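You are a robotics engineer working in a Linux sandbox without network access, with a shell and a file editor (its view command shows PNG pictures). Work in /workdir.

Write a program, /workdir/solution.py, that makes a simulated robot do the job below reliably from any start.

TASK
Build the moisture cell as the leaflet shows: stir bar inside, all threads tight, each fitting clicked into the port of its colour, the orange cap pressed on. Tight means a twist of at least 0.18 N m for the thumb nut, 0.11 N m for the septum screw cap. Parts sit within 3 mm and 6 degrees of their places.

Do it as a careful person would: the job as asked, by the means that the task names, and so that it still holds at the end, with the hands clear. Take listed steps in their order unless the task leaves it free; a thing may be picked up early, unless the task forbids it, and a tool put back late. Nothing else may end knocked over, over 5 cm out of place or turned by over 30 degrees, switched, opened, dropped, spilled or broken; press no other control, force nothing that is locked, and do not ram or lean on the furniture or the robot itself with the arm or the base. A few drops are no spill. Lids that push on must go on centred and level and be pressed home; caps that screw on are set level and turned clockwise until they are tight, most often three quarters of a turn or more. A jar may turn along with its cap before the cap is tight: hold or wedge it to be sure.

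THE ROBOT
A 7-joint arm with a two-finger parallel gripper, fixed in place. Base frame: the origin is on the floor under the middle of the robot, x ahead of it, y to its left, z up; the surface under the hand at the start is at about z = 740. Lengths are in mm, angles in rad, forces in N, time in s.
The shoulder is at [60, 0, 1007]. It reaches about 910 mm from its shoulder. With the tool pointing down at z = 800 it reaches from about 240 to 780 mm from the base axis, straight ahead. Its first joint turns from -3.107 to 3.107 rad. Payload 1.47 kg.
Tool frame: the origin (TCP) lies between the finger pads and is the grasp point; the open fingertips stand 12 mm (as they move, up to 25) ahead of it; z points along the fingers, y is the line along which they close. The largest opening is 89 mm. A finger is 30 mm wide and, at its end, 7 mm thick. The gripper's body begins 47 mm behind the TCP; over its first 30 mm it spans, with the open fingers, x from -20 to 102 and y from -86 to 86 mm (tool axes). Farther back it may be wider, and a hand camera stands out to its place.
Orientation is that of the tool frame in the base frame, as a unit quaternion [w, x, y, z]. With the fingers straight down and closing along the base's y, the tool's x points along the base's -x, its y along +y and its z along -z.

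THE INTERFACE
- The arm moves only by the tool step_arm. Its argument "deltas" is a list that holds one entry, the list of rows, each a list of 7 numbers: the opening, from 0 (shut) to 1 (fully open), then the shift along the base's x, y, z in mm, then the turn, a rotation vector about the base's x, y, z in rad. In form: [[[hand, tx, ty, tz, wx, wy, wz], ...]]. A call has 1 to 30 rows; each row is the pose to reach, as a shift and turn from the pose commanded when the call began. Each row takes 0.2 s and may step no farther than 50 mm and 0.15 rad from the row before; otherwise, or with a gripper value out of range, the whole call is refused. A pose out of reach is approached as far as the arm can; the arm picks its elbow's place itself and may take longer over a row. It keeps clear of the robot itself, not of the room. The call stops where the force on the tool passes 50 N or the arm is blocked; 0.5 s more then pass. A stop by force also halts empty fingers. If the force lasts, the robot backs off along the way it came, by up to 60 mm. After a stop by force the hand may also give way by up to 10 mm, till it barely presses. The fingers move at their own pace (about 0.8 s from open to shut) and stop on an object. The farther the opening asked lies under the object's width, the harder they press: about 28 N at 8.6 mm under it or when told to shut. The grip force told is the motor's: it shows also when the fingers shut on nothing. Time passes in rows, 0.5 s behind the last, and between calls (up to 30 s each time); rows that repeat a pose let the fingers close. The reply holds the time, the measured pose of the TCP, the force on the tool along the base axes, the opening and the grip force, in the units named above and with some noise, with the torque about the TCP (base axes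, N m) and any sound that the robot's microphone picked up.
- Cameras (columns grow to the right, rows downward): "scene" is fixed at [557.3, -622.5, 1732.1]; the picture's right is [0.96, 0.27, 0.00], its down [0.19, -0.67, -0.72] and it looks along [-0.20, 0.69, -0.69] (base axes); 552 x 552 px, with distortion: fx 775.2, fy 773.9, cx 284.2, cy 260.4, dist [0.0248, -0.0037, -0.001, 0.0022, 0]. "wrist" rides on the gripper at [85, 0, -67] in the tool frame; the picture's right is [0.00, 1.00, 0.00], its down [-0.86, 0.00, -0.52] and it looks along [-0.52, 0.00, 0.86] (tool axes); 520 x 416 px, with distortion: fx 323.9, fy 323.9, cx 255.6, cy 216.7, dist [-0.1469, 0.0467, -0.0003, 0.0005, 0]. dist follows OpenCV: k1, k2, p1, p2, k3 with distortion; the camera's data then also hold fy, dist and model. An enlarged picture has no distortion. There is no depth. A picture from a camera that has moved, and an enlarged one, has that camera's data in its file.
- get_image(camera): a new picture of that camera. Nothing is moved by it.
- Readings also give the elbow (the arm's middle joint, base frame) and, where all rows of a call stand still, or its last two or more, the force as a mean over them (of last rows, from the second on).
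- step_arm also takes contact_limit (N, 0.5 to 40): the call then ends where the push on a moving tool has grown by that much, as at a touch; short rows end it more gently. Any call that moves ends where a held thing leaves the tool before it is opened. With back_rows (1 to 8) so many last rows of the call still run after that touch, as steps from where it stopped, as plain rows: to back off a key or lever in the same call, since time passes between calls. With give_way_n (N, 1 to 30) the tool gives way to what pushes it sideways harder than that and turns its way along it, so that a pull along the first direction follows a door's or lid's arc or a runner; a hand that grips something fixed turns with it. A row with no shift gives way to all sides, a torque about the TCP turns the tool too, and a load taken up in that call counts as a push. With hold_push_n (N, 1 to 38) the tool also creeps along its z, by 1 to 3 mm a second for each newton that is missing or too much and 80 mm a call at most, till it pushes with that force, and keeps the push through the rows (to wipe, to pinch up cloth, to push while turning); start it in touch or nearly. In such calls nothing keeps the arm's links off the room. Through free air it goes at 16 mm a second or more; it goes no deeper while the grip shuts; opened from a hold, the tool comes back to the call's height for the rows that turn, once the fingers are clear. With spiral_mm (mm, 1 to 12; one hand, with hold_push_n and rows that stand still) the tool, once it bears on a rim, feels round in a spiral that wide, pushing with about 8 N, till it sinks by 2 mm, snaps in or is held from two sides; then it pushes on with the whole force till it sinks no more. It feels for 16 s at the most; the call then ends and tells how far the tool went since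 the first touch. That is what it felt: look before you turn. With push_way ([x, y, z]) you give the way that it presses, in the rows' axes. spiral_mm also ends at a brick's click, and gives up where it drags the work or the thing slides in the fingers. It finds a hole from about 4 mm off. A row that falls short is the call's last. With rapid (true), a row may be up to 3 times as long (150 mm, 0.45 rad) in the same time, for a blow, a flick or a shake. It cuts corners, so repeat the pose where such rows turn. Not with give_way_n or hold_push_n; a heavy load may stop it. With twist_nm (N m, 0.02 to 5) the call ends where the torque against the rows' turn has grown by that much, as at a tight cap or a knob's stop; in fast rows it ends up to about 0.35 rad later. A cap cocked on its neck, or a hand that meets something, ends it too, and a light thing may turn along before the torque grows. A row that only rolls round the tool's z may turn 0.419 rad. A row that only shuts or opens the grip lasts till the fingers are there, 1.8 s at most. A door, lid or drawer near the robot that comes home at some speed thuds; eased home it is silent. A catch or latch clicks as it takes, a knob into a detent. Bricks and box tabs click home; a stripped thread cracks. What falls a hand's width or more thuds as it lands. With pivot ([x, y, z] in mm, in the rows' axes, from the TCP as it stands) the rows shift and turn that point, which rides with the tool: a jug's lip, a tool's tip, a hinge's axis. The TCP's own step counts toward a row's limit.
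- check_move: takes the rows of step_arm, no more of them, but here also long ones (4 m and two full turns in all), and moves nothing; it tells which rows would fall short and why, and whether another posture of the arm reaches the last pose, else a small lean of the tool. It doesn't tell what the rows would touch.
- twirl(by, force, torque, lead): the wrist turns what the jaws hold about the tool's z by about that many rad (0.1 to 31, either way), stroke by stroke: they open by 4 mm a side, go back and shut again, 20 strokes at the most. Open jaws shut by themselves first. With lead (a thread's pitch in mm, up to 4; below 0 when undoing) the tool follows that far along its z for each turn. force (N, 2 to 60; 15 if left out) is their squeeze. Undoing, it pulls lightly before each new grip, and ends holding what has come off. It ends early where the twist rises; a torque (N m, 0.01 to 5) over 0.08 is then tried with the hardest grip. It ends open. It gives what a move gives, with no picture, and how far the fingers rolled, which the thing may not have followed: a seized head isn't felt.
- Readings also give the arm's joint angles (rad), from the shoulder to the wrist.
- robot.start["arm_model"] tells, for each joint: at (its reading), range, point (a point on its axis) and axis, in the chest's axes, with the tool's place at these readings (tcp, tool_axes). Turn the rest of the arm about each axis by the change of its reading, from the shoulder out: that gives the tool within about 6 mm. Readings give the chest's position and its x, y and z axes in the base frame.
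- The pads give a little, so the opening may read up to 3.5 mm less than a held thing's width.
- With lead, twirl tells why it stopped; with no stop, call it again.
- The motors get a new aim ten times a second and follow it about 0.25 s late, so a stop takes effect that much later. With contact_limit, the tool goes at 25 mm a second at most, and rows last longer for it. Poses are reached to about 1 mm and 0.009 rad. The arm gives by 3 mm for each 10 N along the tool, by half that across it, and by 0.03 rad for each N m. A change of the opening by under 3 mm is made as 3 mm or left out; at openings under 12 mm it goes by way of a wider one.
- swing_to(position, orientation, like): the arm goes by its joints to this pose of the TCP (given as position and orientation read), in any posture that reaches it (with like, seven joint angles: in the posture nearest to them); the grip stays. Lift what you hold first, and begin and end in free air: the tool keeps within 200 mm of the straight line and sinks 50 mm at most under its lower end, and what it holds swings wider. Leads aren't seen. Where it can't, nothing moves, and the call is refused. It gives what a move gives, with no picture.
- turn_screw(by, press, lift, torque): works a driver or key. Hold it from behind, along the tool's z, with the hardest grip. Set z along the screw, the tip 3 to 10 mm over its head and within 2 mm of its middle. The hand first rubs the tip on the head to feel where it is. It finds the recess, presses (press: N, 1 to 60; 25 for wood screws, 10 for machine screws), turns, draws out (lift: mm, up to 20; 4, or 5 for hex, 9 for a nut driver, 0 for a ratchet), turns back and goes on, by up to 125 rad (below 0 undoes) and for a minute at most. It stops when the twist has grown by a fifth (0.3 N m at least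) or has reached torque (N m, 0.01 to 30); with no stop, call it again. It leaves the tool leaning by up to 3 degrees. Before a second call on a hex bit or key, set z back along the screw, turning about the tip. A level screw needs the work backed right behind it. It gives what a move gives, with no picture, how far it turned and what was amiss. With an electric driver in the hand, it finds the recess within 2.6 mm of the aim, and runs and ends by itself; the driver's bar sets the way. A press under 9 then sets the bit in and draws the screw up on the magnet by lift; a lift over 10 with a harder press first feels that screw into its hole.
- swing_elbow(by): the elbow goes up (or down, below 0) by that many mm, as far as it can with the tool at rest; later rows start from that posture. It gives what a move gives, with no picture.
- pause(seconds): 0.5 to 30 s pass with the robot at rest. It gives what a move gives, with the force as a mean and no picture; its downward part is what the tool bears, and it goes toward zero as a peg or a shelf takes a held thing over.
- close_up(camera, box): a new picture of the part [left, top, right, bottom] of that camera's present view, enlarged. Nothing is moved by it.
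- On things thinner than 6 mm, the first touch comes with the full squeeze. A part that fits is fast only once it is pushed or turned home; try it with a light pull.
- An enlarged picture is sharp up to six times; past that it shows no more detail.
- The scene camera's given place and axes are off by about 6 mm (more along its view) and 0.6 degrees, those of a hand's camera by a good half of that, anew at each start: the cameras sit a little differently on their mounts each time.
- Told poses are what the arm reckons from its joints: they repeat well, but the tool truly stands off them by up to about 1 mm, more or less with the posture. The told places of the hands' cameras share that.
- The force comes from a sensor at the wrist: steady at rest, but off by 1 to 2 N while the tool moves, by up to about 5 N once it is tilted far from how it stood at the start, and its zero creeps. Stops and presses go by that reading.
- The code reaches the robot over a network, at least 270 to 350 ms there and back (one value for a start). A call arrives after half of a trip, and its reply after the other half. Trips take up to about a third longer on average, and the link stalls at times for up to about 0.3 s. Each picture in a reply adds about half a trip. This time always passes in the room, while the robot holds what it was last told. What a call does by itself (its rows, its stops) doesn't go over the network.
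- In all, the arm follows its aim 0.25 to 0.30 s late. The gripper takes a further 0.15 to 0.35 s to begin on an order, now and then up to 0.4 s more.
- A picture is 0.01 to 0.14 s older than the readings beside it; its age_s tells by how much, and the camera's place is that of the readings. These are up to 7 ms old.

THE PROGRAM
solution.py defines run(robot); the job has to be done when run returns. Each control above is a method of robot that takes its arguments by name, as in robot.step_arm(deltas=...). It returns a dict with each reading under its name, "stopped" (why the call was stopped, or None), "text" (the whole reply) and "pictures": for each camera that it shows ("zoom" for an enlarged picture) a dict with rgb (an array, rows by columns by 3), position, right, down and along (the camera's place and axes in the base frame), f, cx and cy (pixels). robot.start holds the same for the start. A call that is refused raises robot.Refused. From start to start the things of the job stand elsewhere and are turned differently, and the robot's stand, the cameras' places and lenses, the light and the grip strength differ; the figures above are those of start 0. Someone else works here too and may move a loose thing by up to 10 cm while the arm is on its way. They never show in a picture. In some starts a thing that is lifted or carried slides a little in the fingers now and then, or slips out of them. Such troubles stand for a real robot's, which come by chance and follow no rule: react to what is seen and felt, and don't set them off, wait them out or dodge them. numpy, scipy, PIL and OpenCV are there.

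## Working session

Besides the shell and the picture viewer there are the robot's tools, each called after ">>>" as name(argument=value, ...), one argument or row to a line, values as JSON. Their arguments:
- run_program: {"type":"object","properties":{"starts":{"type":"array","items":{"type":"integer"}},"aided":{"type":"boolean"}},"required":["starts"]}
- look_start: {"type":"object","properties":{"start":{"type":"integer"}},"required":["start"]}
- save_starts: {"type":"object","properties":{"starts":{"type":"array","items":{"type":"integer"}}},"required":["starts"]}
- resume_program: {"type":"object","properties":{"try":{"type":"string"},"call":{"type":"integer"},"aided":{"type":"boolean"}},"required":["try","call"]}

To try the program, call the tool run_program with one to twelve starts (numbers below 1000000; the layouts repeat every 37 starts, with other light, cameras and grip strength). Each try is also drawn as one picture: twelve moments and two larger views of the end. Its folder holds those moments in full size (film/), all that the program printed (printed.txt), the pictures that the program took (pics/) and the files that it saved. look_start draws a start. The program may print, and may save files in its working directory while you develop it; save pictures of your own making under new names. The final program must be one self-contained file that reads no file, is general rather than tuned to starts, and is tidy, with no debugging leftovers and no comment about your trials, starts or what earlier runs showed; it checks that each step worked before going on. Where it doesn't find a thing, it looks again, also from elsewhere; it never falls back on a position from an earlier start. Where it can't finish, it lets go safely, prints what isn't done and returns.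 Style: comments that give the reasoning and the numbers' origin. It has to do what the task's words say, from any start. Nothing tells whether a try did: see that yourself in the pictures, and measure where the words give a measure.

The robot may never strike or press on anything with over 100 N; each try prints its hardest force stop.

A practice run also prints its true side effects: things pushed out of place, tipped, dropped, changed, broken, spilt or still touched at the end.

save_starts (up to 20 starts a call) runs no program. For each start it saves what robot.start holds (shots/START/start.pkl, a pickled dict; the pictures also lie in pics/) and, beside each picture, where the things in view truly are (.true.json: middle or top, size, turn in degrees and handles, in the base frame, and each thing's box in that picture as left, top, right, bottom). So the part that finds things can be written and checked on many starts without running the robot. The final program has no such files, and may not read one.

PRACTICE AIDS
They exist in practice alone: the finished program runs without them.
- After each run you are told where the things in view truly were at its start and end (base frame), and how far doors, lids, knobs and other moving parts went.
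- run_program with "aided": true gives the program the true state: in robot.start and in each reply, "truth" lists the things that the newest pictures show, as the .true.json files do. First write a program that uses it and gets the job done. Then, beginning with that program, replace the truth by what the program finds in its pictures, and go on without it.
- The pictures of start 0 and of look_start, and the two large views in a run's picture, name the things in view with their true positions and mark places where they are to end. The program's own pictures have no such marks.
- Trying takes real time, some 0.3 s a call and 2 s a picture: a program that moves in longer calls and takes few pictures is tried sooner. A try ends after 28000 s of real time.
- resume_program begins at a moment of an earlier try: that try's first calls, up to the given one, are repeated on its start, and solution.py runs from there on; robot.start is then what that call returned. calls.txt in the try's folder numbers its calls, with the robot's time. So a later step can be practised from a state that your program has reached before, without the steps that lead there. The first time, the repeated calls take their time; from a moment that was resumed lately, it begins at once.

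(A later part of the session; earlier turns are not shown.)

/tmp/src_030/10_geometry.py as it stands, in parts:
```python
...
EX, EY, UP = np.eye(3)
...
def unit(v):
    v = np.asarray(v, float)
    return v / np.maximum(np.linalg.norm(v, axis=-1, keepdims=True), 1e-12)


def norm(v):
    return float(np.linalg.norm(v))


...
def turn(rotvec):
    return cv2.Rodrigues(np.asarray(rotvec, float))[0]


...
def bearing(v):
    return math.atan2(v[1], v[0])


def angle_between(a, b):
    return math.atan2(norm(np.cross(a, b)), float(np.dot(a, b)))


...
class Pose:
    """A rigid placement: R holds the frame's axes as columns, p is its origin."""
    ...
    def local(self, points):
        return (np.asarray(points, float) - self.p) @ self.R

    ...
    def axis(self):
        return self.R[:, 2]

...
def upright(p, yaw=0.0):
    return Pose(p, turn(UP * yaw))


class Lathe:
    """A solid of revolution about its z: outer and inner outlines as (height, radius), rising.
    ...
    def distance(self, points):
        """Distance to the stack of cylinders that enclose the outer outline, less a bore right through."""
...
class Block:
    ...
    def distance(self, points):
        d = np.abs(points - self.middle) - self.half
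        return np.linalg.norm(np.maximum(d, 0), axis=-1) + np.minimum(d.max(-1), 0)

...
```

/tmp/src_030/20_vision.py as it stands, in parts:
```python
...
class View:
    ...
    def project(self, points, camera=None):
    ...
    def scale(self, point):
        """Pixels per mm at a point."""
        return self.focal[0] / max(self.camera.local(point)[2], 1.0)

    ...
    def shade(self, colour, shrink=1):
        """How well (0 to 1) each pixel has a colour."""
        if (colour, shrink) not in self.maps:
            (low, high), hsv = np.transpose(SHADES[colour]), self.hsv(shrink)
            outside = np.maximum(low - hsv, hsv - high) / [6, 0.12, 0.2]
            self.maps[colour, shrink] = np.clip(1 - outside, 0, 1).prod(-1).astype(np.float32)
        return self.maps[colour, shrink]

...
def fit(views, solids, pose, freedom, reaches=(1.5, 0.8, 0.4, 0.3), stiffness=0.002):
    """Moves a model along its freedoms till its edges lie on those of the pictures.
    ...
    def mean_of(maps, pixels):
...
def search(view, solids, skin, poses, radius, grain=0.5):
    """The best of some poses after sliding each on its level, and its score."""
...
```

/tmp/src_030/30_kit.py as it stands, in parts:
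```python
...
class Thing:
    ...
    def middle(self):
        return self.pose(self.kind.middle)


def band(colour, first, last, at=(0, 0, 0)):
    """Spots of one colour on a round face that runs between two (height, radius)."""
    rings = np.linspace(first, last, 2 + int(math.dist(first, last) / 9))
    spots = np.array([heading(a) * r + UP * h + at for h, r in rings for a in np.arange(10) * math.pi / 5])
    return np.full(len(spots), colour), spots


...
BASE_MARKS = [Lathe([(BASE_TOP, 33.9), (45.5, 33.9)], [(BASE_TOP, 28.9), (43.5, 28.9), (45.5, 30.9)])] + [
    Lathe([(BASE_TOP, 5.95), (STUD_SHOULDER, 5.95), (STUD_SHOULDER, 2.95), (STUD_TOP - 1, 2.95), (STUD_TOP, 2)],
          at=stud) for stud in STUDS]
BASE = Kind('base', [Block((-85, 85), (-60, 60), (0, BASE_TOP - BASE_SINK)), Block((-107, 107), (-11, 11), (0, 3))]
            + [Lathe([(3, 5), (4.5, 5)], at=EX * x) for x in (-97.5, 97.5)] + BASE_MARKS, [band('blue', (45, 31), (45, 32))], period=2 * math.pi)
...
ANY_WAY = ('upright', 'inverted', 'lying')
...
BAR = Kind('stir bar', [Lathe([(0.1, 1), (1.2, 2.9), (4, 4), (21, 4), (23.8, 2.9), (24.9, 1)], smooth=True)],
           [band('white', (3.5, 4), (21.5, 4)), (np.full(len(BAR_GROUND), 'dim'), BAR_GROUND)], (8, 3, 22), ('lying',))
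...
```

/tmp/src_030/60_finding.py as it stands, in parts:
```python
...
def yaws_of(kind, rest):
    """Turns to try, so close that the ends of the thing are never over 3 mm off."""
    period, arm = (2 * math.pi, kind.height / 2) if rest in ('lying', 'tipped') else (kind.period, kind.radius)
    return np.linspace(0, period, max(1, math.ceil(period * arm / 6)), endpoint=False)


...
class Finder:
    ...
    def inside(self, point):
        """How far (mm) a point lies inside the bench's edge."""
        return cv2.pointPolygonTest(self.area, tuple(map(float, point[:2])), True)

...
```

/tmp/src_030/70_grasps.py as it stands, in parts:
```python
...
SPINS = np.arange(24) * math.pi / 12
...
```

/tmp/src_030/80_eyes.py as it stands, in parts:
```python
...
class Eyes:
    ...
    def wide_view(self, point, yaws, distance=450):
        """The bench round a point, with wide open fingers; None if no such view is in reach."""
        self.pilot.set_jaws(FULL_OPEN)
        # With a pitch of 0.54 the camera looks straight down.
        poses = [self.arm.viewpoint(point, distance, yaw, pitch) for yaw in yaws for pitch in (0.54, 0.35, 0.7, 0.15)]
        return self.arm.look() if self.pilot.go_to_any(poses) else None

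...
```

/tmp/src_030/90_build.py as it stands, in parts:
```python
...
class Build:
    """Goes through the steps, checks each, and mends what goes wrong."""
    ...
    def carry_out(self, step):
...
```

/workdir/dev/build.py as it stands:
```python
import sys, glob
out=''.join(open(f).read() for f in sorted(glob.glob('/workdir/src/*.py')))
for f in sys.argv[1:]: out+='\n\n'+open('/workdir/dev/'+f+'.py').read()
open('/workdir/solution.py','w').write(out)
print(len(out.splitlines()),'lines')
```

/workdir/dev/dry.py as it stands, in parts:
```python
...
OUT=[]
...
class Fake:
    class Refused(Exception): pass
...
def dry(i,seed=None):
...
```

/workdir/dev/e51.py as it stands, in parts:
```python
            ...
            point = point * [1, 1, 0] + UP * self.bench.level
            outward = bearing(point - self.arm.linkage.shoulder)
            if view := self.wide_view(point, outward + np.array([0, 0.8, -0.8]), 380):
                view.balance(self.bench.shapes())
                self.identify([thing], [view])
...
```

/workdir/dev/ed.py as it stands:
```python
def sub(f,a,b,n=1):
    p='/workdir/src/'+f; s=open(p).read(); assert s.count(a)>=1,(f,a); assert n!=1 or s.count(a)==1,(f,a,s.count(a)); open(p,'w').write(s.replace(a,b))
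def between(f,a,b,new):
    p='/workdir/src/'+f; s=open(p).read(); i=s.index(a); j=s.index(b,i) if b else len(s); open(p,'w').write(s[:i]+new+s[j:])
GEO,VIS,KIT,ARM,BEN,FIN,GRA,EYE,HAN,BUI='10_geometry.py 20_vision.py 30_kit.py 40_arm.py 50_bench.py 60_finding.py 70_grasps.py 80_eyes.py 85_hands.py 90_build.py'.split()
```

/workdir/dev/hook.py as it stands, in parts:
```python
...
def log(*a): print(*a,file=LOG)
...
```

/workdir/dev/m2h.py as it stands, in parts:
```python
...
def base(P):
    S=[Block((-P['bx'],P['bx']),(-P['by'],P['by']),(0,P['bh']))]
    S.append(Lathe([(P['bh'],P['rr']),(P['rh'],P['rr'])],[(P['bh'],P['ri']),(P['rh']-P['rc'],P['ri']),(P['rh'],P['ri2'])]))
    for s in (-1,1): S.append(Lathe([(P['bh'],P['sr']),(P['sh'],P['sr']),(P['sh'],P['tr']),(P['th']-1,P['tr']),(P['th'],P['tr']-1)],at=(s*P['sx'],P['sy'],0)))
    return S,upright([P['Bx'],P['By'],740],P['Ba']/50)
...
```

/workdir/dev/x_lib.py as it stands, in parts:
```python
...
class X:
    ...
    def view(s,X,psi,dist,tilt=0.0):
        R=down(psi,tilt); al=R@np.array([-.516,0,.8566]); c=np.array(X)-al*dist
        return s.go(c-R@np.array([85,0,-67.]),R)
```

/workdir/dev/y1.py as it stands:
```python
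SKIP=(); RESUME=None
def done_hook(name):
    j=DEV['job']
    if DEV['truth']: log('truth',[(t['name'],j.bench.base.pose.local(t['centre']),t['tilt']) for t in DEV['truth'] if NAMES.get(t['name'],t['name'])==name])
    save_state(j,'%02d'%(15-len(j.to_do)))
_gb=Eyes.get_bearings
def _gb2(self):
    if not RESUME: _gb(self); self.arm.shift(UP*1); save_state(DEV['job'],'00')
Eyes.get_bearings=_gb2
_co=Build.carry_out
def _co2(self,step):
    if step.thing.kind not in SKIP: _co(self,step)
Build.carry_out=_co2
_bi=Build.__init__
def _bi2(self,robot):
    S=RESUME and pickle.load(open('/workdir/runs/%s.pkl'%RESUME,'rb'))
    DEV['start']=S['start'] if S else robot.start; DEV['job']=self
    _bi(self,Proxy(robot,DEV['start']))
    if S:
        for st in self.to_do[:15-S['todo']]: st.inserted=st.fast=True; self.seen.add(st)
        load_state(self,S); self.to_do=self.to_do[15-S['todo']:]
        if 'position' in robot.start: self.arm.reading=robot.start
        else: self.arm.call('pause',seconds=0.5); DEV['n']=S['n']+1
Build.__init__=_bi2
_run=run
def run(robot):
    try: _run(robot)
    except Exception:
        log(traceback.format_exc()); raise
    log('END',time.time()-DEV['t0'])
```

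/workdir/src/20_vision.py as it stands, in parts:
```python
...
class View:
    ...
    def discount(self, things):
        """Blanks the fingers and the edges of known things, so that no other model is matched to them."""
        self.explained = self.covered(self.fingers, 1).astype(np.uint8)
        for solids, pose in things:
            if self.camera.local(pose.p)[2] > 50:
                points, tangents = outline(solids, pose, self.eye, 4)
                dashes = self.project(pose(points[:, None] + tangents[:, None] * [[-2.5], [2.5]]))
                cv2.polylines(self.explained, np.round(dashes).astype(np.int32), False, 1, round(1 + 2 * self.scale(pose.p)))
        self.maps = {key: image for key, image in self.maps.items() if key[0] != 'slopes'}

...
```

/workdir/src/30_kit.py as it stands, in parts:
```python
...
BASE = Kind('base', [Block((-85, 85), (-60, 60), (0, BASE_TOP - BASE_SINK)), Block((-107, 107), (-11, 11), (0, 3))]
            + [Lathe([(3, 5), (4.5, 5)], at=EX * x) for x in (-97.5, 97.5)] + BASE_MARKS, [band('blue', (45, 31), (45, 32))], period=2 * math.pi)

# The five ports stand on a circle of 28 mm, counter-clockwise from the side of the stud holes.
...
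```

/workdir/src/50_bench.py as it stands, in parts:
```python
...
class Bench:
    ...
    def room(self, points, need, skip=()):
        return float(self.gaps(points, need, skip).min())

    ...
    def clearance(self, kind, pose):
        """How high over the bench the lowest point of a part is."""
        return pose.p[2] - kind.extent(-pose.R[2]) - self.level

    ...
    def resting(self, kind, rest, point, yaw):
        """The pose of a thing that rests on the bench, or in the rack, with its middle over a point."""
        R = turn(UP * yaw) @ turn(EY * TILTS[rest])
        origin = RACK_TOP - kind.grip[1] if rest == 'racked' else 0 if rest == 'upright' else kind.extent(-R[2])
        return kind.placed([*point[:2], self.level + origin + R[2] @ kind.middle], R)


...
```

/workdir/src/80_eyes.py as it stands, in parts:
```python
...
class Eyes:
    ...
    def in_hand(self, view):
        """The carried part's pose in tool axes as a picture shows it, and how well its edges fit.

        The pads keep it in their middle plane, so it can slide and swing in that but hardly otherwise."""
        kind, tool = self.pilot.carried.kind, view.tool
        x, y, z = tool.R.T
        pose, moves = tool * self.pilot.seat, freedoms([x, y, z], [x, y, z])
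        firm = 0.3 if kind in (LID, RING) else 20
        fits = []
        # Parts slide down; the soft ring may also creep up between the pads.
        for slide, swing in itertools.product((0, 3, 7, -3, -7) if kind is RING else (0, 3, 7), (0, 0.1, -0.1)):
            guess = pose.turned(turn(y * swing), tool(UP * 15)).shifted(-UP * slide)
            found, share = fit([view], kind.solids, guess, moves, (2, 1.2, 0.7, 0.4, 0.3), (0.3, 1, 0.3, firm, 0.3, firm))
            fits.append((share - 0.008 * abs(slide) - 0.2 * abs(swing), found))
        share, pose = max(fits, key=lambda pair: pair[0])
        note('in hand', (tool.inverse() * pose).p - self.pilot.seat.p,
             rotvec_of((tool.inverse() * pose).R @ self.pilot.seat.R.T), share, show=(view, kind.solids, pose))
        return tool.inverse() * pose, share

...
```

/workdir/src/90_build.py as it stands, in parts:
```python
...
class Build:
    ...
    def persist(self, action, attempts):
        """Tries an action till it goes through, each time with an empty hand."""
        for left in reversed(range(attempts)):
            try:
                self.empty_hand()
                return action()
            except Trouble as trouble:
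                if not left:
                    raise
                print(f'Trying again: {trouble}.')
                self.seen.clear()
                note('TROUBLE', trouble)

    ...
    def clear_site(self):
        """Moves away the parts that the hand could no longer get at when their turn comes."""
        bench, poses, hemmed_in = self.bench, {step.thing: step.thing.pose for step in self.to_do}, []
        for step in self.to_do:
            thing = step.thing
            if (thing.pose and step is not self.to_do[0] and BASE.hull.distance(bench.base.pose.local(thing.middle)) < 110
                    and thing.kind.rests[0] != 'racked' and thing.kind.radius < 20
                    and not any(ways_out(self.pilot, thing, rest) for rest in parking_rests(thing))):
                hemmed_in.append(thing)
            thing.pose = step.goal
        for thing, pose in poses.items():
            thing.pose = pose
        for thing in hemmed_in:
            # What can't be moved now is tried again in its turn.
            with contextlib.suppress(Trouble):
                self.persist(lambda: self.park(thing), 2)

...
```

```bash
cd /workdir; cat src/60_finding.py
```

```text
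# ---------------------------------------------------------------- finding things

LEVEL_MOVES = freedoms([EX, EY], [UP])


def peaks(image, size):
    """The pixels where spots about `size` across stand out from their surroundings, clearest first."""
    spots = cv2.GaussianBlur(image, (0, 0), size / 2.8) - 0.8 * cv2.GaussianBlur(image, (0, 0), size)
    rows, columns = np.nonzero((spots >= cv2.dilate(spots, np.ones((int(size * 0.7) | 1,) * 2))) & (spots > 0.015))
    return [np.array([columns[k], rows[k]], float) for k in np.argsort(-spots[rows, columns])[:60]]


def yaws_of(kind, rest):
    """Turns to try, so close that the ends of the thing are never over 3 mm off."""
    period, arm = (2 * math.pi, kind.height / 2) if rest in ('lying', 'tipped') else (kind.period, kind.radius)
    return np.linspace(0, period, max(1, math.ceil(period * arm / 6)), endpoint=False)


def attitudes(kind):
    """Orientations in which a part may have come to rest, so close that its ends are never over 7 mm off."""
    step = float(np.clip(10 / kind.size, 0.2, 0.4))
    steepest = 0.7 if kind in (LID, RING) else math.pi / 2 if kind in (BAR, SIEVE) else math.pi
    tilts = [turn(heading(way) * tilt) for tilt in np.linspace(0, steepest, math.ceil(steepest / step) + 1)
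             for way in np.linspace(0, 2 * math.pi, max(1, round(2 * math.pi * math.sin(tilt) / step)), endpoint=False)]
    return [tilt @ turn(UP * spin) for tilt in tilts for spin in np.arange(0, kind.period or step, step)], step


def vote(views, kind, turns, points, grain):
    """For each of some orientations, the score and the pose at that one of some points where all views
    together show the thing best."""
    centre, found = points.mean(0), []
    offsets = [view.project(points) - view.project(centre) for view in views]
    radii = [np.abs(offset).max() / view.scale(centre) + 2 * grain for view, offset in zip(views, offsets)]
    cells = {}
    for R in turns:
        total = 0
        for k, view in enumerate(views):
            scores, shrink, share = score_map(view, kind.solids, kind.skin, kind.placed(centre, R), radii[k], grain)
            if k not in cells:
                cells[k] = (np.round(offsets[k] / shrink).astype(int) + len(scores) // 2) @ [1, len(scores)]
            total = total + scores.ravel()[cells[k]] * min(1, share / 0.6)
        found.append((float(total.max()) / len(views), kind.placed(points[total.argmax()], R)))
    return sorted(found, key=lambda pair: -pair[0])


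def calibrate(views, base):
    """The hand camera's true place on its mount, and the base's pose, from views of its ring and studs."""
    mount_moves, base_moves = freedoms(np.eye(3), np.eye(3) / 10), freedoms(np.eye(3), [UP])
    apparent = []
    for view in views:
        view.camera = view.told
        # The told camera is off by up to 12 mm, so each view first finds the base for itself.
        guesses = [base.shifted(view.camera.axis * depth) for depth in (-8, 0, 8)]
        pose, _ = search(view, BASE_MARKS, None, guesses, 25, 0.8)
        apparent.append(fit([view], BASE_MARKS, pose, base_moves, (3, 2, 1, 0.6))[0])

    def unpack(x):
        return nudged(Pose(), mount_moves, x[:6], np.zeros(3)), nudged(base, base_moves, x[6:], base.p)

    x = np.zeros(10)
    for reach, softness in ((0.8, 30), (1.5, 0.6), (1.0, 0.6), (0.6, 0.6), (0.4, 0.6)):
        pairs = [match_edges(view, BASE_MARKS, pose, reach) for view, pose in zip(views, apparent)]

        def misfit(y):
            mount, pose = unpack(y)
            return np.concatenate([((view.project(pose(points), view.told * mount) - found) * normals).sum(1)
                                   / view.scale(base.p) for view, (points, found, normals, _) in zip(views, pairs)])

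        weights = np.concatenate([pair[3] for pair in pairs])
        for soft in (softness, 0.6):
            x = solve(misfit, x, weights, soft, np.full(10, 0.01))
        mount, pose = unpack(x)
        apparent = [pose] * len(views)
        for view in views:
            view.camera = view.told * mount
    return mount, pose, float(np.average(np.abs(misfit(x)) < 0.6, weights=weights + 0.1))


class Finder:
    """Finds things in wide pictures of the bench."""

    def __init__(self, bench):
        self.bench = bench
        self.area = None  # the outline of the bench top

    def find_base(self, view):
        """The base shows as a blue ring, 68 mm across; the turn comes from its block and studs."""
        best, best_score, level = None, 0.3, self.bench.level
        blobs, count = ndimage.label(ndimage.binary_dilation(view.shade('blue') > 0.3))
        for rows, columns in ndimage.find_objects(blobs):
            point = view.at_height([(columns.start + columns.stop) / 2, (rows.start + rows.stop) / 2], level + 40)
            if 50 < (columns.stop - columns.start) / view.scale(point) < 100:
                poses = [upright([*point[:2], level], yaw) for yaw in np.radians(np.arange(0, 360, 5))]
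                pose, score = search(view, BASE.solids, None, poses, 8)
                if score > best_score:
                    best, best_score = fit([view], BASE.solids, pose, LEVEL_MOVES, (5, 3, 2))[0], score
        return best

    def find_leaflet(self, views):
        """The leaflet stands behind the base and faces it."""
        base = self.bench.base.pose
        view = min(views, key=lambda view: norm((view.eye - base.p)[:2]))
        pose = base * upright([0, 200, 0]) * LEAFLET_LEAN
        for radius, span in ((130, 0.5), (45, 0.15), (12, 0.04)):
            poses = [pose.turned(turn(UP * yaw), pose.p) for yaw in np.linspace(-span, span, 25)]
            pose, _ = search(view, LEAFLET_FACE, None, poses, radius, radius / 25)
        self.bench.leaflet.pose = fit(views, LEAFLET_FACE, pose, LEVEL_MOVES, (4, 2))[0] * LEAFLET_LEAN.inverse()

    def find_area(self, views):
        """Outlines the bench: the patches of plain ground that reach up to the base."""
        base = self.bench.base.pose
        cells = base(np.moveaxis(np.mgrid[-700:700:4, -400:400:4, 0:1], 0, -1)[:, :, 0])
        votes = np.zeros(cells.shape[:2])
        for view in views:
            pixels = view.project(cells)
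            u, v = np.moveaxis(np.clip(np.round(pixels), 0, view.size - 1).astype(int), -1, 0)
            _, saturation, brightness = np.moveaxis(view.hsv(1)[v, u], -1, 0)
            open_view = view.shows(pixels) & ~view.covered(view.fingers + self.bench.shapes(), 6)[v, u]
            votes += open_view * np.where((saturation < 0.1) & (np.abs(brightness - 1) < 0.22), 1, -1)
        patches, _ = ndimage.label(ndimage.binary_opening(votes > 0, iterations=3))
        beside_base = patches[np.linalg.norm(cells - base.p, axis=-1) < 220]
        top = np.isin(patches, beside_base[beside_base > 0])
        self.area = cv2.boxPoints(cv2.minAreaRect(cells[top][:, :2].astype(np.float32)))

    def inside(self, point):
        """How far (mm) a point lies inside the bench's edge."""
        return cv2.pointPolygonTest(self.area, tuple(map(float, point[:2])), True)

    def seeds(self, views, kind):
        """Places worth trying, as (view, point): unexplained spots of the kind's colour and size."""
        size = 2 * min(kind.hull.half[:2])
        z = self.bench.level + min(kind.height, 3 * size)
        found = []
        for view in views:
            image = np.maximum(view.slopes(1).max(0) - 0.15, 0)
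            if kind.skin:
                image = image * cv2.dilate(view.shade(kind.skin[0][0]), np.ones((3, 3)))
            image = image * ~view.covered(view.fingers + self.bench.shapes(self.holders(kind)), 2.5)
            scale = view.scale(view.at_height(view.centre, z))
            points = [view.at_height(pixel, z) for pixel in peaks(image, min(size, 16 if kind is LID else 99) * scale)]
            found += [(view, point) for point in points if self.inside(point) > 0][:6 if kind.period else 12]
        return found

    def holders(self, kind):
        """The things that may take up the same place: the rack and what stands in it."""
        rack = self.bench.stands[0]
        if kind is rack.kind:
            return [part for part in self.bench.parts if 'racked' in part.kind.rests]
        return [rack] if 'racked' in kind.rests else []

    def find(self, thing, views, rests):
        """Looks for a thing in some views, and sets its pose if it is there. Gives the likeliest pose, if any."""
        kind, size = thing.kind, thing.kind.size

        def screen(point):
            for view in views:
                view.screens = self.bench.screens(view.eye, point, size)

        for view in views:
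            view.discount(self.bench.shapes(self.holders(kind)))
        rough = []
        for (view, point), rest in itertools.product(self.seeds(views, kind), rests):
            screen(point)
            poses = [self.bench.resting(kind, rest, point, self.bench.base.pose.yaw + yaw) for yaw in yaws_of(kind, rest)]
            rough.append(search(view, kind.solids, kind.skin, poses, 6 + 0.55 * size, size / 30))
        best, best_score = None, 0.15
        for pose, _ in sorted(rough, key=lambda found: -found[1])[:4 + 2 * len(rests)]:
            screen(pose(kind.middle))
            pose, _ = fit(views, kind.solids, pose, LEVEL_MOVES, (3, 2, 1.5))
            score = evidence(views, kind.solids, kind.skin, pose)
            if score > best_score and self.plausible(kind, pose):
                best, best_score = pose, score
        if best:
            # A part that lies close to another thing has lost some edges along with that thing's.
            for view in views:
                view.discount([])
            screen(best(kind.middle))
            best_score = evidence(views, kind.solids, kind.skin, best)
        # Clear glass, and parts that stand half hidden in the rack, show fewer of their edges.
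        thing.pose = best if best_score > (0.25 if kind is GLASS or 'racked' in rests else 0.35) else None
        note('find', kind.name, best_score)
        return best

    def find_fallen(self, thing, views, point, radius):
        """Looks for a part that may rest on or against other things, any way up, within a radius of a point."""
        bench, kind = self.bench, thing.kind
        grain, (turns, step) = float(np.clip(kind.size / 18, 1, 2.5)), attitudes(kind)
        across = np.arange(-radius, radius + 1, 2 * grain)
        heights = np.arange(min(kind.hull.half), 150, 2 * grain) + bench.level
        points = np.stack(np.meshgrid(point[0] + across, point[1] + across, heights), -1).reshape(-1, 3)
        gaps = np.minimum(bench.gaps(points, 0, self.holders(kind), kind.size + 1), points[:, 2] - bench.level)
        # Its middle is neither inside another thing nor farther from all than its own size.
        points = points[(gaps > 2) & (gaps < kind.size) & ((points[:, 2] < bench.level + 50 + kind.size) | (gaps < 15))]
        for view in views:
            view.discount(bench.shapes(self.holders(kind)))
            view.screens = []
        rough = []
        for _, pose in vote(views, kind, turns, points, grain):
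            if len(rough) < 8 and all(norm(pose(kind.middle) - other(kind.middle)) > 8
                                      or angle_between(pose.axis, other.axis) > 2 * step for other in rough):
                rough.append(pose)
        best, best_score = None, 0.0
        for pose in rough:
            for pose, score in self.refine(kind, views, pose, step / 2, grain / 2):
                if score > best_score and self.plausible(kind, pose):
                    best, best_score = pose, score
        note('fallen', kind.name, best_score, best and (best(kind.middle), best.axis))
        thing.pose = best if best_score > 0.27 else None

    def refine(self, kind, views, pose, step, grain):
        """Fits a rough pose with all its freedoms, and laid flat if it nearly is; gives each with its score."""
        bench, middle, axes = self.bench, pose(kind.middle), pose.R.T[:3 if kind.period else 2]
        for view in views:
            view.screens = bench.screens(view.eye, middle, kind.size + 10)

        def fitted(turns, points, moves):
            found = vote(views, kind, turns, points, grain)[0][1]
            found, share = fit(views, kind.solids, found, moves, (3 * grain, 1.5, 1.0, 0.6, 0.4))
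            return found, math.sqrt(share * evidence(views, kind.solids, kind.skin, found, 0.8))

        turns = [turn(np.array(x) @ axes) @ pose.R for x in itertools.product((-step, 0, step), repeat=len(axes))]
        offsets = np.array(list(itertools.product(range(-6, 7), repeat=3))) * 1.6 * grain
        if kind in (CAP, SCREW_CAP):  # their outlines hardly tell one end from the other
            turns += [R @ turn(EX * math.pi) for R in turns]
        pose, score = fitted(turns, middle + offsets, freedoms(np.eye(3), axes))
        # Whatever doesn't rest flat has to lean on something.
        if bench.room(pose(husk(kind)), 0) < 4:
            yield pose, 0.9 * score
        for rest in kind.rests:
            flat = bench.resting(kind, rest, pose(kind.middle), bearing(pose.axis) if leans(pose) else pose.yaw)
            if angle_between(flat.axis, pose.axis) < 0.35 and norm(flat(kind.middle) - pose(kind.middle)) < 12:
                turns = [turn(UP * yaw) @ flat.R for yaw in (-step / 2, 0, step / 2)]
                yield fitted(turns, flat(kind.middle) + offsets[offsets[:, 2] == 0], LEVEL_MOVES)

    def plausible(self, kind, pose):
        """Whether a thing could be there: on the bench, and in no other thing but a part that it may have pushed aside."""
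        bench, middle, skip = self.bench, pose(kind.middle), self.holders(kind)
        points = pose(husk(kind))
        return (self.inside(middle) > -12 and bench.clearance(kind, pose) > -2.5 and bench.room(middle[None], 0, skip) > 2.5
                and bench.room(points, 0, skip) > -14 and bench.room(points, 0, skip + bench.parts) > -2.5)

    def recheck(self, thing, views):
        """Corrects the record of a loose part that may have been pushed aside."""
        pose, middle, thing.pose = thing.pose, thing.middle, None
        self.find(thing, views, thing.kind.rests)
        if thing.pose is None or not 4 < norm(thing.middle - middle) < 80:
            thing.pose = pose
```

```bash
cd /workdir/dev; cat > _e.py <<'E'
from ed import *
p='/workdir/src/'+GEO; s=open(p).read()
open(p,'w').write('''"""Builds the moisture cell in the order of its leaflet.

The hand camera is calibrated on the cell's base, and each part is found by fitting its model to the edges
and colours in the pictures. For each part a hold is planned that suits both where it lies and where it
goes; if there is none, it is first moved to the open bench. Parts are lowered by touch, pressed till they
click or turned till they are tight, and looked at in their places before the next step begins.

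Lengths are in mm, angles in rad, forces in N."""

'''+s)
sub(BUI,'''        thing = step.thing
        # A part that slipped out''','''        thing = step.thing
        if step.secures and not step.secures.inserted:
            self.carry_out(step.secures)
        # A part that slipped out''')
sub(BUI,'''            except Trouble as trouble:
                if not left:''','''            except (Trouble, ValueError) as trouble:  # a fit to a useless picture may break down in a ValueError
                if not left:''')
sub(BUI,'''    except Trouble as trouble:
        print(f'Stopped''','''    except Exception as trouble:  # whatever it was, the hand has to end empty and clear
        print(f'Stopped''')
sub(KIT,'''            + [Lathe([(3, 5), (4.5, 5)], at=EX * x) for x in (-97.5, 97.5)] + BASE_MARKS, [band('blue', (45, 31), (45, 32))], period=2 * math.pi)''',
'''            + [Lathe([(3, 5), (4.5, 5)], at=EX * x) for x in (-97.5, 97.5)] + BASE_MARKS,
            [band('blue', (45, 31), (45, 32))], period=2 * math.pi)''')
E
python _e.py; cat >> y1.py <<'E'
_bb=Build.build
def _bb2(self):
    try: _bb(self)
    except Trouble: raise
    except Exception:
        log('# CRASH',traceback.format_exc()); raise
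Build.build=_bb2
E
cat > final.py <<'E'
import ast, glob, sys, collections
src=''.join(open(f).read() for f in sorted(glob.glob('/workdir/src/*.py')))
drop=set()
for n in ast.walk(ast.parse(src)):
    if isinstance(n,ast.Expr) and isinstance(n.value,ast.Call) and getattr(n.value.func,'id','')=='note': drop|=set(range(n.lineno,n.end_lineno+1))
out=''.join(l for k,l in enumerate(src.splitlines(True),1) if k not in drop)
open(sys.argv[1] if len(sys.argv)>1 else '/tmp/final.py','w').write(out)
T=ast.parse(out); loads=collections.Counter(); stores={}
for n in ast.walk(T):
    if isinstance(n,ast.Name) and isinstance(n.ctx,ast.Load): loads[n.id]+=1
    if isinstance(n,ast.Attribute):
        if isinstance(n.ctx,ast.Load): loads[n.attr]+=1
        else: stores[n.attr]=n.lineno
    if isinstance(n,(ast.FunctionDef,ast.ClassDef)): stores[n.name]=n.lineno
    if isinstance(n,ast.alias): stores[n.asname or n.name]=0
for n in T.body:
    if isinstance(n,ast.Assign):
        for m in ast.walk(n):
            if isinstance(m,ast.Name) and isinstance(m.ctx,ast.Store): stores[m.id]=m.lineno
print('unused',[(k,v) for k,v in stores.items() if not loads[k] and not k.startswith('__')])
for f in ast.walk(T):
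    if isinstance(f,ast.FunctionDef):
        L={m.id for m in ast.walk(f) if isinstance(m,ast.Name) and isinstance(m.ctx,ast.Load)}
        S={m.id for m in ast.walk(f) if isinstance(m,ast.Name) and isinstance(m.ctx,ast.Store)}|{a.arg for a in f.args.args}
        if S-L-{'_','self'}: print('unused local',f.name,S-L-{'_','self'})
print('note' in loads, len(out.splitlines()),'lines; long:',[(k,len(l)) for k,l in enumerate(out.splitlines(),1) if len(l)>120])
E
python final.py
```

```text
unused [('run', 2510)]
unused local edges {'eye'}
unused local find_base {'count'}
False 2517 lines; long: [(121, 121), (339, 125), (508, 121), (664, 121), (720, 122), (874, 124), (1295, 122), (1365, 123), (1368, 124), (1790, 121), (1852, 121), (1903, 122), (1912, 126), (1943, 121), (2292, 122)]
```

```bash
cd /workdir; awk 'length>120 && !/note\(/ {print FILENAME": "$0}' src/*.py
```

```text
src/10_geometry.py:         for h, r in [*(self.outer[[0, -1]] if self.smooth else self.outer), *(() if self.inner is None else self.inner)]:
src/20_vision.py:                 cv2.polylines(self.explained, np.round(dashes).astype(np.int32), False, 1, round(1 + 2 * self.scale(pose.p)))
src/20_vision.py:         scores *= mean_of([view.shade(colour, shrink) for colour in colours[seen]], view.project(pose(spots[seen]))) ** 2
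src/30_kit.py:            [band('orange', (3, 13.5), (22, 13.5)), band('orange', (25, 9), (25, 3)), band('orange', (0, 12), (0, 12.2))],
src/40_arm.py: HAND_BODY = [((-21, 21), (-50, 50), (-85, -47)), ((-34, 34), (-50, 50), (-155, -95)), ((68, 108), (-15, 15), (-100, -54)),
src/40_arm.py:         return np.array([*self.reading.get('mean force', self.reading['wrist_force']), *self.reading['torque']]) - self.zero
src/60_finding.py:             poses = [self.bench.resting(kind, rest, point, self.bench.base.pose.yaw + yaw) for yaw in yaws_of(kind, rest)]
src/60_finding.py:         """Whether a thing could be there: on the bench, and in no other thing but a part that it may have pushed aside."""
src/60_finding.py:         return (self.inside(middle) > -12 and bench.clearance(kind, pose) > -2.5 and bench.room(middle[None], 0, skip) > 2.5
src/80_eyes.py:             if view := self.wide_view(point, bearing(point - self.arm.linkage.shoulder) + np.array([0, 0.8, -0.8]), 380):
src/80_eyes.py:         ranked = [(self.covered(tool, points, skip) + abs(extra), tool) for extra in (0, -0.5, 0.5) for yaw in SPINS[::2]
src/80_eyes.py:             found, share = fit([view], kind.solids, guess, moves, (2, 1.2, 0.7, 0.4, 0.3), (0.3, 1, 0.3, firm, 0.3, firm))
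src/80_eyes.py:         if arm.pose.axis[2] < -0.85 and norm(camera.p - middle) < 260 and angle_between(camera.axis, middle - camera.p) < 0.5:
src/80_eyes.py:                 poses = [upright(floor, spin) * Pose(-EX * BAR.middle[2], turn(EY * math.pi / 2)) for spin in SPINS[:12]]
src/90_build.py:             if (thing.pose and step is not self.to_do[0] and BASE.hull.distance(bench.base.pose.local(thing.middle)) < 110
```

```bash
cd /workdir/dev; cat > _e.py <<'E'
from ed import *
sub(GEO,'''        for h, r in [*(self.outer[[0, -1]] if self.smooth else self.outer), *(() if self.inner is None else self.inner)]:
''','''        rims = self.outer[[0, -1]] if self.smooth else self.outer
        for h, r in rims if self.inner is None else [*rims, *self.inner]:
''')
sub(VIS,'''                dashes = self.project(pose(points[:, None] + tangents[:, None] * [[-2.5], [2.5]]))
                cv2.polylines(self.explained, np.round(dashes).astype(np.int32), False, 1, round(1 + 2 * self.scale(pose.p)))
''','''                dashes = np.round(self.project(pose(points[:, None] + tangents[:, None] * [[-2.5], [2.5]])))
                cv2.polylines(self.explained, dashes.astype(np.int32), False, 1, round(1 + 2 * self.scale(pose.p)))
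''')
sub(VIS,'''        scores *= mean_of([view.shade(colour, shrink) for colour in colours[seen]], view.project(pose(spots[seen]))) ** 2
''','''        shades = [view.shade(colour, shrink) for colour in colours[seen]]
        scores *= mean_of(shades, view.project(pose(spots[seen]))) ** 2
''')
sub(KIT,'''band('orange', (25, 9), (25, 3)), band('orange', (0, 12), (0, 12.2))],
           (27, 3.8, 25), ANY_WAY)''','''band('orange', (25, 9), (25, 3)),
            band('orange', (0, 12), (0, 12.2))], (27, 3.8, 25), ANY_WAY)''')
between(ARM,'HAND_BODY = ','\n\n\n','''HAND_BODY = [((-21, 21), (-50, 50), (-85, -47)), ((-34, 34), (-50, 50), (-155, -95)),
             ((68, 108), (-15, 15), (-100, -54)), ((35, 68), (-7, 7), (-140, -100)),
             ((-64, -30), (-21, 21), (-137, -82))]''')
sub(ARM,'''        return np.array([*self.reading.get('mean force', self.reading['wrist_force']), *self.reading['torque']]) - self.zero
''','''        force = self.reading.get('mean force', self.reading['wrist_force'])
        return np.array([*force, *self.reading['torque']]) - self.zero
''')
sub(FIN,'''            poses = [self.bench.resting(kind, rest, point, self.bench.base.pose.yaw + yaw) for yaw in yaws_of(kind, rest)]
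''','''            yaws = self.bench.base.pose.yaw + yaws_of(kind, rest)
            poses = [self.bench.resting(kind, rest, point, yaw) for yaw in yaws]
''')
sub(FIN,'''on the bench, and in no other thing but a part that it may have pushed aside."""''','''on the bench, and in nothing but a part that it may have pushed aside."""''')
sub(FIN,'''        return (self.inside(middle) > -12 and bench.clearance(kind, pose) > -2.5 and bench.room(middle[None], 0, skip) > 2.5
                and bench.room(points, 0, skip) > -14 and bench.room(points, 0, skip + bench.parts) > -2.5)''','''        return (self.inside(middle) > -12 and bench.clearance(kind, pose) > -2.5
                and bench.room(middle[None], 0, skip) > 2.5 and bench.room(points, 0, skip) > -14
                and bench.room(points, 0, skip + bench.parts) > -2.5)''')
sub(FIN,"blobs, count = ndimage.label","blobs, _ = ndimage.label")
sub(EYE,'''            if view := self.wide_view(point, bearing(point - self.arm.linkage.shoulder) + np.array([0, 0.8, -0.8]), 380):
''','''            outward = bearing(point - self.arm.linkage.shoulder)
            if view := self.wide_view(point, outward + np.array([0, 0.8, -0.8]), 380):
''')
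sub(EYE,'''for extra in (0, -0.5, 0.5) for yaw in SPINS[::2]
                  for tool in [''','''for extra in (0, -0.5, 0.5)
                  for yaw in SPINS[::2] for tool in [''')
sub(EYE,'''            found, share = fit([view], kind.solids, guess, moves, (2, 1.2, 0.7, 0.4, 0.3), (0.3, 1, 0.3, firm, 0.3, firm))
''','''            found, share = fit([view], kind.solids, guess, moves, (2, 1.2, 0.7, 0.4, 0.3), stiffness)
''')
sub(EYE,'''        fits = []
        # Parts slide''','''        stiffness, fits = (0.3, 1, 0.3, firm, 0.3, firm), []
        # Parts slide''')
sub(EYE,'''        if arm.pose.axis[2] < -0.85 and norm(camera.p - middle) < 260 and angle_between(camera.axis, middle - camera.p) < 0.5:
            used.append(unit(middle - camera.p))
''','''        ray = middle - camera.p
        if arm.pose.axis[2] < -0.85 and norm(ray) < 260 and angle_between(camera.axis, ray) < 0.5:
            used.append(unit(ray))
''')
sub(EYE,'''                poses = [upright(floor, spin) * Pose(-EX * BAR.middle[2], turn(EY * math.pi / 2)) for spin in SPINS[:12]]
                pose, _ = search(view, BAR.solids, None, poses, 18)
''','''                lying = Pose(-EX * BAR.middle[2], turn(EY * math.pi / 2))
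                pose, _ = search(view, BAR.solids, None, [upright(floor, spin) * lying for spin in SPINS[:12]], 18)
''')
sub(BUI,'''            if (thing.pose and step is not self.to_do[0] and BASE.hull.distance(bench.base.pose.local(thing.middle)) < 110
                    and thing.kind.rests[0] != 'racked' and thing.kind.radius < 20
''','''            if (thing.pose and step is not self.to_do[0] and thing.kind.rests[0] != 'racked' and thing.kind.radius < 20
                    and BASE.hull.distance(bench.base.pose.local(thing.middle)) < 110
''')
E
python _e.py; python final.py; cd ..; python dev/build.py hook y1; rm -rf /tmp/src_031; cp -r src /tmp/src_031
cd dev; cat > t65.py <<'E'
from dry import *
import dry
_sw=Fake.swing_to
def sw(s,position,orientation,like):
    Q=np.linspace(s.q,like,5); fold=np.maximum(np.abs(Q[:,2])-.3,0)*np.maximum(Q[:,3]-2.6,0)
    if fold.max()>0.2: OUT.append('FOLD %.2f'%fold.max())
    if fold.max()>0.3: raise s.Refused('fold')
    return _sw(s,position,orientation,like)
Fake.swing_to=sw
for seed in range(int(sys.argv[1]),int(sys.argv[2])):
    dry.dry([0,1,2,3,4,5,6,7,8,9,11,12,13][seed%13],seed)
E
python dry.py 5 | cut -c1-100
(nohup python t65.py 500 570 > /tmp/shA.txt 2>&1 &); (nohup python t65.py 600 670 > /tmp/shB.txt 2>&1 &)
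```

```text
unused [('run', 2518)]
unused local edges {'eye'}
False 2525 lines; long: []
2640 lines
5 None ok 291 calls 31s | park sieve cartridge; HIT hand/glass cell in stir bar -10.4; HIT hand/glas
```

```bash
cd /workdir; wc -l /tmp/shA.txt /tmp/shB.txt; grep -v " ok" /tmp/shA.txt | cut -c1-220 | head -40; echo ----; grep -v " ok" /tmp/shB.txt | cut -c1-220 | head -40; pgrep -af t65
```

```text
0 /tmp/shA.txt
0 /tmp/shB.txt
0 total
----
```

```bash
cd /workdir; ls; ls runs | tail -20; cat dev/y1.py; wc -l src/*; diff -r src /tmp/src_031 && echo same
```

```text
dev
pics
runs
shots
solution.py
src
start0
v
029_start121
029_start123
029_start124
029_start126
029_start127
029_start129
029_start130
029_start90
030_start148
030_start150
030_start153
030_start154
030_start156
030_start157
030_start159
030_start160
030_start162
030_start164
030_start165
030_start201
SKIP=(); RESUME=None
def done_hook(name):
    j=DEV['job']
    if DEV['truth']: log('truth',[(t['name'],j.bench.base.pose.local(t['centre']),t['tilt']) for t in DEV['truth'] if NAMES.get(t['name'],t['name'])==name])
    save_state(j,'%02d'%(15-len(j.to_do)))
_gb=Eyes.get_bearings
def _gb2(self):
    if not RESUME: _gb(self); self.arm.shift(UP*1); save_state(DEV['job'],'00')
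Eyes.get_bearings=_gb2
_co=Build.carry_out
def _co2(self,step):
    if step.thing.kind not in SKIP: _co(self,step)
Build.carry_out=_co2
_bi=Build.__init__
def _bi2(self,robot):
    S=RESUME and pickle.load(open('/workdir/runs/%s.pkl'%RESUME,'rb'))
    DEV['start']=S['start'] if S else robot.start; DEV['job']=self
    _bi(self,Proxy(robot,DEV['start']))
    if S:
        for st in self.to_do[:15-S['todo']]: st.inserted=st.fast=True; self.seen.add(st)
        load_state(self,S); self.to_do=self.to_do[15-S['todo']:]
        if 'position' in robot.start: self.arm.reading=robot.start
        else: self.arm.call('pause',seconds=0.5); DEV['n']=S['n']+1
Build.__init__=_bi2
_run=run
def run(robot):
    try: _run(robot)
    except Exception:
        log(traceback.format_exc()); raise
    log('END',time.time()-DEV['t0'])
_bb=Build.build
def _bb2(self):
    try: _bb(self)
    except Trouble: raise
    except Exception:
        log('# CRASH',traceback.format_exc()); raise
Build.build=_bb2
   232 src/10_geometry.py
   305 src/20_vision.py
   147 src/30_kit.py
   276 src/40_arm.py
   173 src/50_bench.py
   251 src/60_finding.py
   322 src/70_grasps.py
   259 src/80_eyes.py
   245 src/85_hands.py
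   333 src/90_build.py
  2543 total
same
```

```bash
cd /workdir/dev; python build.py hook y1; cd ..; python -c "import ast;ast.parse(open('solution.py').read())"; wc -l solution.py
```

```text
2640 lines
2640 solution.py
```

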